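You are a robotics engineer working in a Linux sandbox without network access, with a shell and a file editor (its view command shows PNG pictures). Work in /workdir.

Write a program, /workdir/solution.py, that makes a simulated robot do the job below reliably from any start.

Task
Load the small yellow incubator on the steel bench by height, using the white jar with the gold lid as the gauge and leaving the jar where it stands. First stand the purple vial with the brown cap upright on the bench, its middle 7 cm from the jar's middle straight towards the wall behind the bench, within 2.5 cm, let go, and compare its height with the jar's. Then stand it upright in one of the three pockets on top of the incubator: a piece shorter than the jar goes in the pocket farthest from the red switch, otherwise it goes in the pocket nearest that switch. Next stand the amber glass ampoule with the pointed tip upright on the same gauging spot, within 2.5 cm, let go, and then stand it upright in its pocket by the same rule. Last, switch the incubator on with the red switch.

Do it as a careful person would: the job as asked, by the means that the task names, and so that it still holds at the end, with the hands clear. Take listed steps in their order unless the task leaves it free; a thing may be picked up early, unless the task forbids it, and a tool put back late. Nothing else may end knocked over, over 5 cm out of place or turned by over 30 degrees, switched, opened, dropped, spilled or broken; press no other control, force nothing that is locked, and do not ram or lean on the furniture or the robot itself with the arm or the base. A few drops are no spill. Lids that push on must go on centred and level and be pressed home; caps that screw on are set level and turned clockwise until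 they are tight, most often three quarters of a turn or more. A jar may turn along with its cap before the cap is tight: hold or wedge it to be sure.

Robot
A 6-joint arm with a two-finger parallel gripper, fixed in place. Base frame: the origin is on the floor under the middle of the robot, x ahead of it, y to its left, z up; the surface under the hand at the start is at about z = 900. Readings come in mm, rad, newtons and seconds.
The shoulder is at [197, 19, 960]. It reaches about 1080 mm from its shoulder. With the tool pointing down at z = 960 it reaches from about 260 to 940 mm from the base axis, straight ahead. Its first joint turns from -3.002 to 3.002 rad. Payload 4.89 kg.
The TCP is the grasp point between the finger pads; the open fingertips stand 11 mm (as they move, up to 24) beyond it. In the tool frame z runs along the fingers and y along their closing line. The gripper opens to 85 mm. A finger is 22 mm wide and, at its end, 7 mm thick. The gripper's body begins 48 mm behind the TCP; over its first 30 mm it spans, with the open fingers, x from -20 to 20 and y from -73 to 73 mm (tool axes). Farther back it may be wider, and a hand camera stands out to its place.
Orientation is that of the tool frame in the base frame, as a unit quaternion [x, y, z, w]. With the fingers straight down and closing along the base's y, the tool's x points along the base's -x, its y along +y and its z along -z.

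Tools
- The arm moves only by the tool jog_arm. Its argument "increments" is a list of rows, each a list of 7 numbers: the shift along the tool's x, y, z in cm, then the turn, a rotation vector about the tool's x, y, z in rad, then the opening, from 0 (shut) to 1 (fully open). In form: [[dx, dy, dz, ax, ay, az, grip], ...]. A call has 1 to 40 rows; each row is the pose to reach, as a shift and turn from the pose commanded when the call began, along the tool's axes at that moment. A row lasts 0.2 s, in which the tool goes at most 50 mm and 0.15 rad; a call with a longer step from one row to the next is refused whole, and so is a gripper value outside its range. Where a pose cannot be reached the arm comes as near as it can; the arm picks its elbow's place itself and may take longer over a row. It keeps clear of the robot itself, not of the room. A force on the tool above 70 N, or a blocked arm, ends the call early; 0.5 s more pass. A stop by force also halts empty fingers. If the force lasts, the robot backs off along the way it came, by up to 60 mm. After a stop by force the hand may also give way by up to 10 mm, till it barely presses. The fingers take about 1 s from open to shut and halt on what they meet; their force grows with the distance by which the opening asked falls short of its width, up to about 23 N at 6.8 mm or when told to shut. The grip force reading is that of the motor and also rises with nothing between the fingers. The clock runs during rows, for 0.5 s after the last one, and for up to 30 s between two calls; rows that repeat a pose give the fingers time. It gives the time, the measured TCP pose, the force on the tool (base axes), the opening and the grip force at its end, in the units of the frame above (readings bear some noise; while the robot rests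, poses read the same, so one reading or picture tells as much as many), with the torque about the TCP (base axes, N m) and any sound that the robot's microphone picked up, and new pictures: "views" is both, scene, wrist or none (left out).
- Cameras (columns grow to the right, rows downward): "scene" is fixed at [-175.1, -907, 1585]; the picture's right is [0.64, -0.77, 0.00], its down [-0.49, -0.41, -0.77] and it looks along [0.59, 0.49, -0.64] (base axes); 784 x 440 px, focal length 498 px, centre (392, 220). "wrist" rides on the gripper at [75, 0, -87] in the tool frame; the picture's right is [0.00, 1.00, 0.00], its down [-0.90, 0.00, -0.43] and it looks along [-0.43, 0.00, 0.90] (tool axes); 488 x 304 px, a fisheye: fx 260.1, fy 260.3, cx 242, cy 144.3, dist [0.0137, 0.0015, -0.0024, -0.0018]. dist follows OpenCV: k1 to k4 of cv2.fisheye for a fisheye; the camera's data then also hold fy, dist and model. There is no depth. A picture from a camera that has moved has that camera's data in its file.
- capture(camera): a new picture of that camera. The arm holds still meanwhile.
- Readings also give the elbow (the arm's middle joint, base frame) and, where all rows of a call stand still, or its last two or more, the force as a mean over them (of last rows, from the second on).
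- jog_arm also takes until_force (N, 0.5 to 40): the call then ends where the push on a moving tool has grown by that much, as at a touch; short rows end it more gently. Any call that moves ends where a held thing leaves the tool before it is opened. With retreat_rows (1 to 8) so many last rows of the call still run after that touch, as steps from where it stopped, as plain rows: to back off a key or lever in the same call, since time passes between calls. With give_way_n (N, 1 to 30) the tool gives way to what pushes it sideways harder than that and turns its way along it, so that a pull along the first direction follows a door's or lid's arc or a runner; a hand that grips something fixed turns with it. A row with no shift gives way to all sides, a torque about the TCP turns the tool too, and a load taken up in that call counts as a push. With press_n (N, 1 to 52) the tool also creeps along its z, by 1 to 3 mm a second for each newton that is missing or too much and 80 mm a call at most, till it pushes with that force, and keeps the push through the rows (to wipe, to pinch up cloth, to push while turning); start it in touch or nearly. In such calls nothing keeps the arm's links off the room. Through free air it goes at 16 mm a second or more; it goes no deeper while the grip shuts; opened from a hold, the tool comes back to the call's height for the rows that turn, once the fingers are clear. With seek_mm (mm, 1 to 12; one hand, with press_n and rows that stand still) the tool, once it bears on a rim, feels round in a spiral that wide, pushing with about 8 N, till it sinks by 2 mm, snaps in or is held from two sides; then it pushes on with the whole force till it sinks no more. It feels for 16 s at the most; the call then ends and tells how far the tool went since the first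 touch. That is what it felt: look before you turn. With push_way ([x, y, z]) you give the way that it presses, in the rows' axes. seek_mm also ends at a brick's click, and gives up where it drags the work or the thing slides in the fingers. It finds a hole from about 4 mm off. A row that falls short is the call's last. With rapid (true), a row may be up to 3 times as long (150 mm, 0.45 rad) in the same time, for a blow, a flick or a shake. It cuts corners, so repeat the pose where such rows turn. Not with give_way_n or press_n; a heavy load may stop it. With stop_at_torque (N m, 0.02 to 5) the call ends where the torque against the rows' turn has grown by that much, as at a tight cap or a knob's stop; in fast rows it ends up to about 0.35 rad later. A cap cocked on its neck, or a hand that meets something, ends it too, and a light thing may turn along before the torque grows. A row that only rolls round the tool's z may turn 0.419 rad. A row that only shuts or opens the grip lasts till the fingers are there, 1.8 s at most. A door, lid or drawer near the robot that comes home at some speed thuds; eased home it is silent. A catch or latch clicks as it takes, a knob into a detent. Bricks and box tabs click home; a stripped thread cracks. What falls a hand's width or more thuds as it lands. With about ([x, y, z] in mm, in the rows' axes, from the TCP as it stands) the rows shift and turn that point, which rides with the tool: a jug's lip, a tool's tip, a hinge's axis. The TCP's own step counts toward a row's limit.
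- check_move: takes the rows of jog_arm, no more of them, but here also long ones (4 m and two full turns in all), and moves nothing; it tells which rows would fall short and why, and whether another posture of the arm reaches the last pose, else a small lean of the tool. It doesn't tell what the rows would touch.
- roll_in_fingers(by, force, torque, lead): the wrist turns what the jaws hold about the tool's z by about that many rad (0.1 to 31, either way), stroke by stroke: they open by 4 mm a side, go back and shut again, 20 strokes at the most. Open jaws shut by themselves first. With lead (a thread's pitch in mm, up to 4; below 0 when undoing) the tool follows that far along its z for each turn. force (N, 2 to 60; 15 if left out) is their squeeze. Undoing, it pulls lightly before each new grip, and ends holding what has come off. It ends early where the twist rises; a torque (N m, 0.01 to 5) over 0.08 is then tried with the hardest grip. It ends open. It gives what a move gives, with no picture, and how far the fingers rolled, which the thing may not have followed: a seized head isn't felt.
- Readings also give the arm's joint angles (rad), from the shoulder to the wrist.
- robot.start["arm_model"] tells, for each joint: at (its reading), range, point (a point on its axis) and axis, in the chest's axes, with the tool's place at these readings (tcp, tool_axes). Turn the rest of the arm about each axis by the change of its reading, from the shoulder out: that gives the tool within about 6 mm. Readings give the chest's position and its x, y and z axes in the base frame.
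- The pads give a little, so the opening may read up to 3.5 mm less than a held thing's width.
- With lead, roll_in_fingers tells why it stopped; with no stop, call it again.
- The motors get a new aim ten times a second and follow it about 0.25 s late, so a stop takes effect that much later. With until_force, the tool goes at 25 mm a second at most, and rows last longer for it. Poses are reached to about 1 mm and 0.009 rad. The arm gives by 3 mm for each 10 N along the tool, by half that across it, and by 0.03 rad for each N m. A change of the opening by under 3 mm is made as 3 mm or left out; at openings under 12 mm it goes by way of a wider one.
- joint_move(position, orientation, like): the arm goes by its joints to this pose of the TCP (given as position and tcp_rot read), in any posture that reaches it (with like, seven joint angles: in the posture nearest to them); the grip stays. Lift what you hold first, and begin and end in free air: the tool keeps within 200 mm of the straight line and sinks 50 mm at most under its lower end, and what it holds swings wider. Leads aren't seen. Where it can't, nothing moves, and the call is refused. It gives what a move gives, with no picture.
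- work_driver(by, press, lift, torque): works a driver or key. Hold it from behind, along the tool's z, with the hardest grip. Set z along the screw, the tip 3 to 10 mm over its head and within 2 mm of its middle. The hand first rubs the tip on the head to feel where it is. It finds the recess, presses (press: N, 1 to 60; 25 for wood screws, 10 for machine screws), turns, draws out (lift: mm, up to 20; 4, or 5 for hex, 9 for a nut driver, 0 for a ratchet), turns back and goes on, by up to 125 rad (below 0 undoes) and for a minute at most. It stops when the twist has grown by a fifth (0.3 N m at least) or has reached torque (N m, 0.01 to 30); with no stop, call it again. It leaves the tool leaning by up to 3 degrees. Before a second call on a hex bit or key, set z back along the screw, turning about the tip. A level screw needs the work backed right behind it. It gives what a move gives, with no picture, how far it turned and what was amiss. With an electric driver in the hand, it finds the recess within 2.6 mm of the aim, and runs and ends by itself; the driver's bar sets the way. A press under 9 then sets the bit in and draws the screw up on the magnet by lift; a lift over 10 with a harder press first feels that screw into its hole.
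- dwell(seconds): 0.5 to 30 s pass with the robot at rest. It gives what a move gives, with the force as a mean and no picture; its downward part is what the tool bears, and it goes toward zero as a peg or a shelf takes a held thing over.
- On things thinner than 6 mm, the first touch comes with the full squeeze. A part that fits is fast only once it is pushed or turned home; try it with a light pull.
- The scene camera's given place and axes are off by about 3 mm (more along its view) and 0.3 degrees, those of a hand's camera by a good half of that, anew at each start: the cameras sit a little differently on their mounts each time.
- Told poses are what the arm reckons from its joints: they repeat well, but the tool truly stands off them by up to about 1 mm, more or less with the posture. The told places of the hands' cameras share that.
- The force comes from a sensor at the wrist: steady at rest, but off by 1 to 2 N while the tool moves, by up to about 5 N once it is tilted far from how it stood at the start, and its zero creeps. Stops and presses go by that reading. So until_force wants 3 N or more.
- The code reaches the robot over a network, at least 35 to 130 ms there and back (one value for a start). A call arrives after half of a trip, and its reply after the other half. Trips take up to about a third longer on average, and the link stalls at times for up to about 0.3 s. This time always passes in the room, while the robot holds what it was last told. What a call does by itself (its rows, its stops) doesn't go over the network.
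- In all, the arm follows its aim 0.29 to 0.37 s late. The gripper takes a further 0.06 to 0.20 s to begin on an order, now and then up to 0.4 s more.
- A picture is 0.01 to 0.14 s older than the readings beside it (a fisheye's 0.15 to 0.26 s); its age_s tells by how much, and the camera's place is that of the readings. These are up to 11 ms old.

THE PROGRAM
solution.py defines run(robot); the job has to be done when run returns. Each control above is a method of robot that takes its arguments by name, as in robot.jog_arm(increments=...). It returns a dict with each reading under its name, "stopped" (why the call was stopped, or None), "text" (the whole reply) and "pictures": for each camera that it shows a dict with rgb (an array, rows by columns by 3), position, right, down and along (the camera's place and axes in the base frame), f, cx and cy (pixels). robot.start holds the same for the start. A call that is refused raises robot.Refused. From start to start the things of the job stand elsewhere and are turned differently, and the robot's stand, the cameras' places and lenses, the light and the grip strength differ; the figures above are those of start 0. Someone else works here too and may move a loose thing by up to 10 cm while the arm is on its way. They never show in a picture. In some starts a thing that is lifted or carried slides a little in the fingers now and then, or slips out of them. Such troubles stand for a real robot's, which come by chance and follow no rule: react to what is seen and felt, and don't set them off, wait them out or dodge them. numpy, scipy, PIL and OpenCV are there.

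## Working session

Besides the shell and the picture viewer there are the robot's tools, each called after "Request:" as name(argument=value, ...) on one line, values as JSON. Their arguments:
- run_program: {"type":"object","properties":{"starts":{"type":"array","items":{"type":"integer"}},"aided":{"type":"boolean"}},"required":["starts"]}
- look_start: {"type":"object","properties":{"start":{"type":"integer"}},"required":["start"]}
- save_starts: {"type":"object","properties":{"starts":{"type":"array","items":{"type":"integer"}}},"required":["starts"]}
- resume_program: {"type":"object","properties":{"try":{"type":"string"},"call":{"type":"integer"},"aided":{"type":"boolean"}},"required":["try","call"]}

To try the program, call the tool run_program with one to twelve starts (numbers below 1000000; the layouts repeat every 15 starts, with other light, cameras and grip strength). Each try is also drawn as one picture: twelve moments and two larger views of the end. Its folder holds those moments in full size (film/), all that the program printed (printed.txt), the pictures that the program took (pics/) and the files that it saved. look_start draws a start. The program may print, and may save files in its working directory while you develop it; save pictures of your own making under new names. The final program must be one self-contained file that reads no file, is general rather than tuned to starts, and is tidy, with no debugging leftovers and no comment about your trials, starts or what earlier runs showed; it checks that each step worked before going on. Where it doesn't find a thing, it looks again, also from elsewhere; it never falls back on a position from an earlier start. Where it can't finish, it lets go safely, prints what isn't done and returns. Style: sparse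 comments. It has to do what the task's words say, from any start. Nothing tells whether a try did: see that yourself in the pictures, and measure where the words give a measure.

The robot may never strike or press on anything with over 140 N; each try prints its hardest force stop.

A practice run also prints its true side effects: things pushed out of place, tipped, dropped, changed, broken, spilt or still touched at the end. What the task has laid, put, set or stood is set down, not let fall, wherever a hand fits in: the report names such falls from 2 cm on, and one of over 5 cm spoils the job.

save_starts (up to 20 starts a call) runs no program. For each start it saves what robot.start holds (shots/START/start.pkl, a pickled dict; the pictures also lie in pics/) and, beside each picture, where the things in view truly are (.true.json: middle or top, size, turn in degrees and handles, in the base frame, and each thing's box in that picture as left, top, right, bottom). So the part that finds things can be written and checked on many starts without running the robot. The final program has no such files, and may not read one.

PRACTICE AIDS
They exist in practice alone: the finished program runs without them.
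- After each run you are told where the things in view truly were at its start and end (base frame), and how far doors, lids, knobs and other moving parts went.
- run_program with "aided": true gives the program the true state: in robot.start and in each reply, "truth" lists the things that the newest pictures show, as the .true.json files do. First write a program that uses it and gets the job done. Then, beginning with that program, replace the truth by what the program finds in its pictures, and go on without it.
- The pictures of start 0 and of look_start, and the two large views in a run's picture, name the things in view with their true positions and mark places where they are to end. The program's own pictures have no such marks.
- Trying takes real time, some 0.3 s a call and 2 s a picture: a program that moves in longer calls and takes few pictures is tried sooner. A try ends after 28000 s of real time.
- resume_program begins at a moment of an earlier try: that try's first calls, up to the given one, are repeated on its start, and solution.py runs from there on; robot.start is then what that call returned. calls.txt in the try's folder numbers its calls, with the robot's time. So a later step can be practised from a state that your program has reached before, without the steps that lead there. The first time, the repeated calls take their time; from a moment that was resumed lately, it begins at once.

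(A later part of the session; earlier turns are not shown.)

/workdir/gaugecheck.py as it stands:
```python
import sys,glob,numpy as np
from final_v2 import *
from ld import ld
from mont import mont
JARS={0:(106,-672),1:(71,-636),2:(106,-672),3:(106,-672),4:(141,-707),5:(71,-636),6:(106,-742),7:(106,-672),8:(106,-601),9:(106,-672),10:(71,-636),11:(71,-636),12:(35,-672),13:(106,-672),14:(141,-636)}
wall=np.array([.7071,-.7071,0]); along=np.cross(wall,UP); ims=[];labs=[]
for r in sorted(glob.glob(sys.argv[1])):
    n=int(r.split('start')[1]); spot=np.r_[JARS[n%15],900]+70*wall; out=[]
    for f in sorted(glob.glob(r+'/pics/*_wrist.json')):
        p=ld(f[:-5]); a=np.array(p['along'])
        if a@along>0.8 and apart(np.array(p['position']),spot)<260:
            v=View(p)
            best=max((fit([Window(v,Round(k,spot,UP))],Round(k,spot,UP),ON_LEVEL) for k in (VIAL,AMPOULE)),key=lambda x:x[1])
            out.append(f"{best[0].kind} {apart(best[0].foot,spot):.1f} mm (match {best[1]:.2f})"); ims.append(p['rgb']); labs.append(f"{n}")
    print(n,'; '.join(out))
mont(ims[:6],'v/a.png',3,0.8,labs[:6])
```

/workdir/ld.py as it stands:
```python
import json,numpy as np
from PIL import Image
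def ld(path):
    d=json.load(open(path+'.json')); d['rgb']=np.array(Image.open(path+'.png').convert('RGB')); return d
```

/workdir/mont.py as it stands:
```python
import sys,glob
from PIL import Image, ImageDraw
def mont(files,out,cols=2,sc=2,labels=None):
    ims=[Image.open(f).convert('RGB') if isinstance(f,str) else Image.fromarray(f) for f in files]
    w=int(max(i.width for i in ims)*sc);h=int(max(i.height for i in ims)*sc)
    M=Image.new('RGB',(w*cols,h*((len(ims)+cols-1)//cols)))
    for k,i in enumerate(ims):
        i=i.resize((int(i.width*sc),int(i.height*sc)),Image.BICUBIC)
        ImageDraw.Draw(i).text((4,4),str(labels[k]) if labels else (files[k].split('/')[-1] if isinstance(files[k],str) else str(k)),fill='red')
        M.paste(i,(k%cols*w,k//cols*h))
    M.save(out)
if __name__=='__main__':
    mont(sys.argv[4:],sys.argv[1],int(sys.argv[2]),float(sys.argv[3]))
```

Request:
run_program(starts=[312,313,314])

```text
start 312: the program ran to its end; ended at 227 s after 163 calls; force stops 0; side effects: none; picture: runs/029_start312/film.png
truly, at the start (base frame, mm): spore test vial middle [273.0, -407.0, 924.0], turned 172.0 degrees; test incubator left pocket top [371.0, -690.0, 945.0], turned -135.0 degrees; lifting ampoule middle [98.0, -504.0, 928.0], turned -145.0 degrees; test incubator right pocket top [322.0, -738.0, 945.0], turned -135.0 degrees; test incubator power switch middle [265.0, -703.0, 942.0], turned to -7.0 degrees (shut -7.0, open 7.0); steam sterilizer dip tube middle [481.0, -495.0, 1034.0], slid to -0.0 (shut 0.0, open 110.0); lid of the jar of firming cream middle [35.0, -672.0, 948.0], turned 135.0 degrees; jar of firming cream middle [35.0, -672.0, 925.0], turned 135.0 degrees; steam sterilizer program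 dial middle [513.0, -301.0, 1050.0], turned to 0.0 degrees (shut 0.0, open 60.0); test incubator middle [331.0, -698.0, 933.0], turned -135.0 degrees; sterilizer feed cup middle [481.0, -495.0, 945.0], turned 135.0 degrees; steam sterilizer start button middle [521.0, -309.0, 960.0], slid to -0.0 (shut 0.0, open 3.0)
truly, at the end (base frame, mm): spore test vial middle [370.0, -690.0, 969.0], turned 147.0 degrees; sterilizing bench top top [453.0, -226.0, 900.0], turned -135.0 degrees; test incubator left pocket top [370.0, -690.0, 945.0], turned -135.0 degrees; lifting ampoule middle [323.0, -739.0, 973.0], turned 171.0 degrees; test incubator right pocket top [322.0, -738.0, 945.0], turned -135.0 degrees; test incubator power switch middle [265.0, -703.0, 942.0], turned to 7.0 degrees (shut -7.0, open 7.0); lid of the jar of firming cream middle [35.0, -672.0, 948.0], turned 135.0 degrees; jar of firming cream middle [35.0, -672.0, 925.0], turned 135.0 degrees; test incubator middle [331.0, -698.0, 933.0], turned -135.0 degrees; steam sterilizer dip tube middle [481.0, -495.0, 1034.0], slid to -0.0 (shut 0.0, open 110.0); sterilizer feed cup middle [481.0, -495.0, 945.0], turned 135.0 degrees; water still start button middle [63.0, -908.0, 935.0], slid to -0.0 (shut 0.0, open 3.0); water still lid middle [160.0, -956.0, 1140.0], turned to -0.0 degrees (shut 0.0, open 100.0); water still middle [159.0, -951.0, 1005.0], turned -135.0 degrees; steam sterilizer start button middle [521.0, -309.0, 960.0], slid to -0.0 (shut 0.0, open 3.0); test incubator cord middle [458.0, -852.0, 920.0]
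truly, parts that move: test incubator power switch turns from -7 (shut) to 7 (open) degrees: -7 at the start, -7 to 7 on the way, 7 at the end; steam sterilizer dip tube slides from 0 (shut) to 110 (open) mm: -0 at the start, -0 to -0 on the way, -0 at the end; steam sterilizer program dial turns from 0 (shut) to 60 (open) degrees: 0 at the start, 0 to 0 on the way, 0 at the end; steam sterilizer start button slides from 0 (shut) to 3 (open) mm: -0 at the start, -0 to -0 on the way, -0 at the end; sterilizing bench fourth stack top drawer slides from 0 (shut) to 359 (open) mm: 0 at the start, 0 to 0 on the way, 0 at the end; water still lid turns from 0 (shut) to 100 (open) degrees: -0 at the start, -0 to -0 on the way, -0 at the end; water still start button slides from 0 (shut) to 3 (open) mm: -0 at the start, -0 to -0 on the way, -0 at the end; sterilizing bench third stack top drawer slides from 0 (shut) to 359 (open) mm: 0 at the start, 0 to 0 on the way, 0 at the end
The vial measures 48.4 mm, the jar 55.6 mm.
The ampoule measures 56.4 mm, the jar 55.7 mm.
Both pieces are loaded and it is on.

start 313: the program ran to its end; ended at 239 s after 166 calls; force stops 0; side effects: none; picture: runs/029_start313/film.png
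truly, at the start (base frame, mm): spore test vial middle [347.0, -384.0, 924.0], turned -34.0 degrees; sterilizing bench top top [523.0, -226.0, 900.0], turned -135.0 degrees; test incubator left pocket top [441.0, -690.0, 945.0], turned -135.0 degrees; lifting ampoule middle [294.0, -591.0, 928.0], turned -151.0 degrees; test incubator right pocket top [393.0, -738.0, 945.0], turned -135.0 degrees; test incubator power switch middle [335.0, -703.0, 942.0], turned to -7.0 degrees (shut -7.0, open 7.0); steam sterilizer dip tube middle [552.0, -495.0, 1034.0], slid to -0.0 (shut 0.0, open 110.0); steam sterilizer program dial middle [584.0, -301.0, 1050.0], turned to 0.0 degrees (shut 0.0, open 60.0); steam sterilizer door bolt middle [652.0, -235.0, 1135.0], slid to 0.0 (shut 0.0, open 30.0); steam sterilizer start button middle [592.0, -309.0, 960.0], slid to -0.0 (shut 0.0, open 3.0); sterilizer feed cup middle [552.0, -495.0, 945.0], turned 135.0 degrees; test incubator middle [401.0, -698.0, 933.0], turned -135.0 degrees; lid of the jar of firming cream middle [106.0, -672.0, 948.0], turned 135.0 degrees
truly, at the end (base frame, mm): spore test vial middle [442.0, -690.0, 969.0], turned -36.0 degrees; sterilizing bench top top [523.0, -226.0, 900.0], turned -135.0 degrees; test incubator left pocket top [441.0, -690.0, 945.0], turned -135.0 degrees; lifting ampoule middle [393.0, -739.0, 973.0], turned -170.0 degrees; test incubator right pocket top [393.0, -738.0, 945.0], turned -135.0 degrees; test incubator power switch middle [336.0, -704.0, 942.0], turned to 7.0 degrees (shut -7.0, open 7.0); lid of the jar of firming cream middle [106.0, -672.0, 948.0], turned 135.0 degrees; jar of firming cream middle [106.0, -672.0, 925.0], turned 135.0 degrees; test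 incubator middle [401.0, -698.0, 933.0], turned -135.0 degrees; steam sterilizer dip tube middle [552.0, -495.0, 1034.0], slid to -0.0 (shut 0.0, open 110.0); sterilizer feed cup middle [552.0, -495.0, 945.0], turned 135.0 degrees; water still start button middle [133.0, -908.0, 935.0], slid to -0.0 (shut 0.0, open 3.0); steam sterilizer program dial middle [584.0, -301.0, 1050.0], turned to 0.0 degrees (shut 0.0, open 60.0); water still lid middle [231.0, -956.0, 1140.0], turned to -0.0 degrees (shut 0.0, open 100.0); water still middle [230.0, -951.0, 1005.0], turned -135.0 degrees; steam sterilizer start button middle [592.0, -309.0, 960.0], slid to -0.0 (shut 0.0, open 3.0)
truly, parts that move: test incubator power switch turns from -7 (shut) to 7 (open) degrees: -7 at the start, -7 to 7 on the way, 7 at the end; steam sterilizer dip tube slides from 0 (shut) to 110 (open) mm: -0 at the start, -0 to -0 on the way, -0 at the end; steam sterilizer program dial turns from 0 (shut) to 60 (open) degrees: 0 at the start, 0 to 0 on the way, 0 at the end; steam sterilizer door bolt slides from 0 (shut) to 30 (open) mm: 0 at the start, 0 to 0 on the way, 0 at the end; steam sterilizer start button slides from 0 (shut) to 3 (open) mm: -0 at the start, -0 to -0 on the way, -0 at the end; sterilizing bench fourth stack top drawer slides from 0 (shut) to 359 (open) mm: 0 at the start, 0 to 0 on the way, 0 at the end; water still lid turns from 0 (shut) to 100 (open) degrees: -0 at the start, -0 to -0 on the way, -0 at the end; water still start button slides from 0 (shut) to 3 (open) mm: -0 at the start, -0 to -0 on the way, -0 at the end
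The vial measures 48.5 mm, the jar 55.5 mm.
The ampoule measures 56.5 mm, the jar 55.9 mm.
Both pieces are loaded and it is on.

start 314: the program ran to its end; ended at 387 s after 279 calls; force stops 0; side effects: none; picture: runs/029_start314/film.png
truly, at the start (base frame, mm): spore test vial middle [463.0, -279.0, 924.0], turned -136.0 degrees; sterilizing bench top top [559.0, -191.0, 900.0], turned -135.0 degrees; test incubator left pocket top [477.0, -655.0, 945.0], turned -135.0 degrees; lifting ampoule middle [552.0, -189.0, 928.0], turned 121.0 degrees; test incubator right pocket top [429.0, -703.0, 945.0], turned -135.0 degrees; test incubator power switch middle [371.0, -668.0, 942.0], turned to -7.0 degrees (shut -7.0, open 7.0); lid of the jar of firming cream middle [141.0, -636.0, 948.0], turned 135.0 degrees; jar of firming cream middle [141.0, -636.0, 925.0], turned 135.0 degrees
truly, at the end (base frame, mm): spore test vial middle [476.0, -655.0, 969.0], turned -83.0 degrees; sterilizing bench top top [559.0, -191.0, 900.0], turned -135.0 degrees; test incubator left pocket top [477.0, -654.0, 945.0], turned -135.0 degrees; lifting ampoule middle [428.0, -705.0, 973.0], turned 90.0 degrees; test incubator right pocket top [429.0, -703.0, 945.0], turned -135.0 degrees; test incubator power switch middle [371.0, -668.0, 942.0], turned to 7.0 degrees (shut -7.0, open 7.0); lid of the jar of firming cream middle [141.0, -636.0, 948.0], turned 135.0 degrees; jar of firming cream middle [141.0, -636.0, 925.0], turned 135.0 degrees; test incubator middle [437.0, -663.0, 933.0], turned -135.0 degrees; steam sterilizer dip tube middle [587.0, -460.0, 1034.0], slid to -0.0 (shut 0.0, open 110.0); sterilizer feed cup middle [587.0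, -460.0, 945.0], turned 135.0 degrees; sterilizing bench fourth stack top drawer middle [267.0, -601.0, 744.0], slid to 0.0 (shut 0.0, open 359.0); water still start button middle [169.0, -873.0, 935.0], slid to -0.0 (shut 0.0, open 3.0); steam sterilizer program dial middle [619.0, -265.0, 1050.0], turned to 0.0 degrees (shut 0.0, open 60.0); water still lid middle [266.0, -920.0, 1140.0], turned to -0.0 degrees (shut 0.0, open 100.0); water still middle [265.0, -916.0, 1005.0], turned -135.0 degrees
truly, parts that move: test incubator power switch turns from -7 (shut) to 7 (open) degrees: -7 at the start, -7 to 7 on the way, 7 at the end; steam sterilizer dip tube slides from 0 (shut) to 110 (open) mm: -0 at the start, -0 to -0 on the way, -0 at the end; sterilizing bench fourth stack top drawer slides from 0 (shut) to 359 (open) mm: 0 at the start, 0 to 0 on the way, 0 at the end; steam sterilizer program dial turns from 0 (shut) to 60 (open) degrees: 0 at the start, 0 to 0 on the way, 0 at the end; water still lid turns from 0 (shut) to 100 (open) degrees: -0 at the start, -0 to -0 on the way, -0 at the end; water still start button slides from 0 (shut) to 3 (open) mm: -0 at the start, -0 to -0 on the way, -0 at the end; steam sterilizer start button slides from 0 (shut) to 3 (open) mm: -0 at the start, -0 to -0 on the way, -0 at the end; steam sterilizer door bolt slides from 0 (shut) to 30 (open) mm: 0 at the start, 0 to 0 on the way, 0 at the end
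Setback: stopped in row 6: the held thing left the tool
Setback: stopped in row 5: the held thing left the tool
The vial measures 48.0 mm, the jar 55.3 mm.
The ampoule measures 55.9 mm, the jar 55.4 mm.
Both pieces are loaded and it is on.
```

```bash
cd /workdir && python gaugecheck.py 'runs/029_*' && cmp solution.py final_v2.py && cmp solution.py runs/029_start314/solution.py && echo "solution.py is the tested file" && grep -c "left the tool" runs/02[89]_*/printed.txt | grep -v ":0"
```

```text
312 vial 3.6 mm (match 0.74); ampoule 3.3 mm (match 0.75)
313 vial 2.3 mm (match 0.74); ampoule 2.4 mm (match 0.74)
314 vial 4.9 mm (match 0.76); ampoule 5.7 mm (match 0.76)
solution.py is the tested file
runs/028_start304/printed.txt:1
runs/028_start306/printed.txt:1
runs/029_start314/printed.txt:2
```

View /workdir/v/a.png

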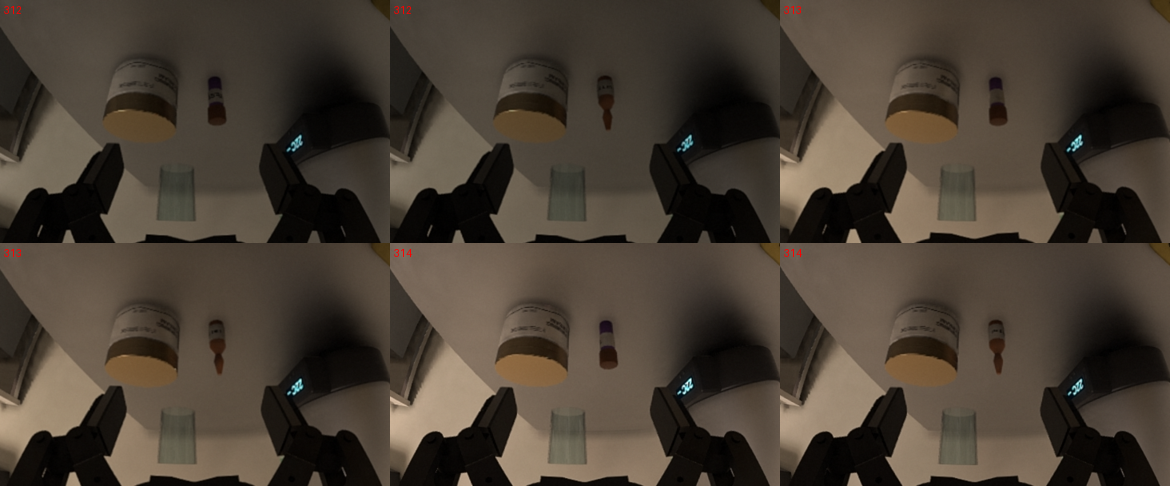

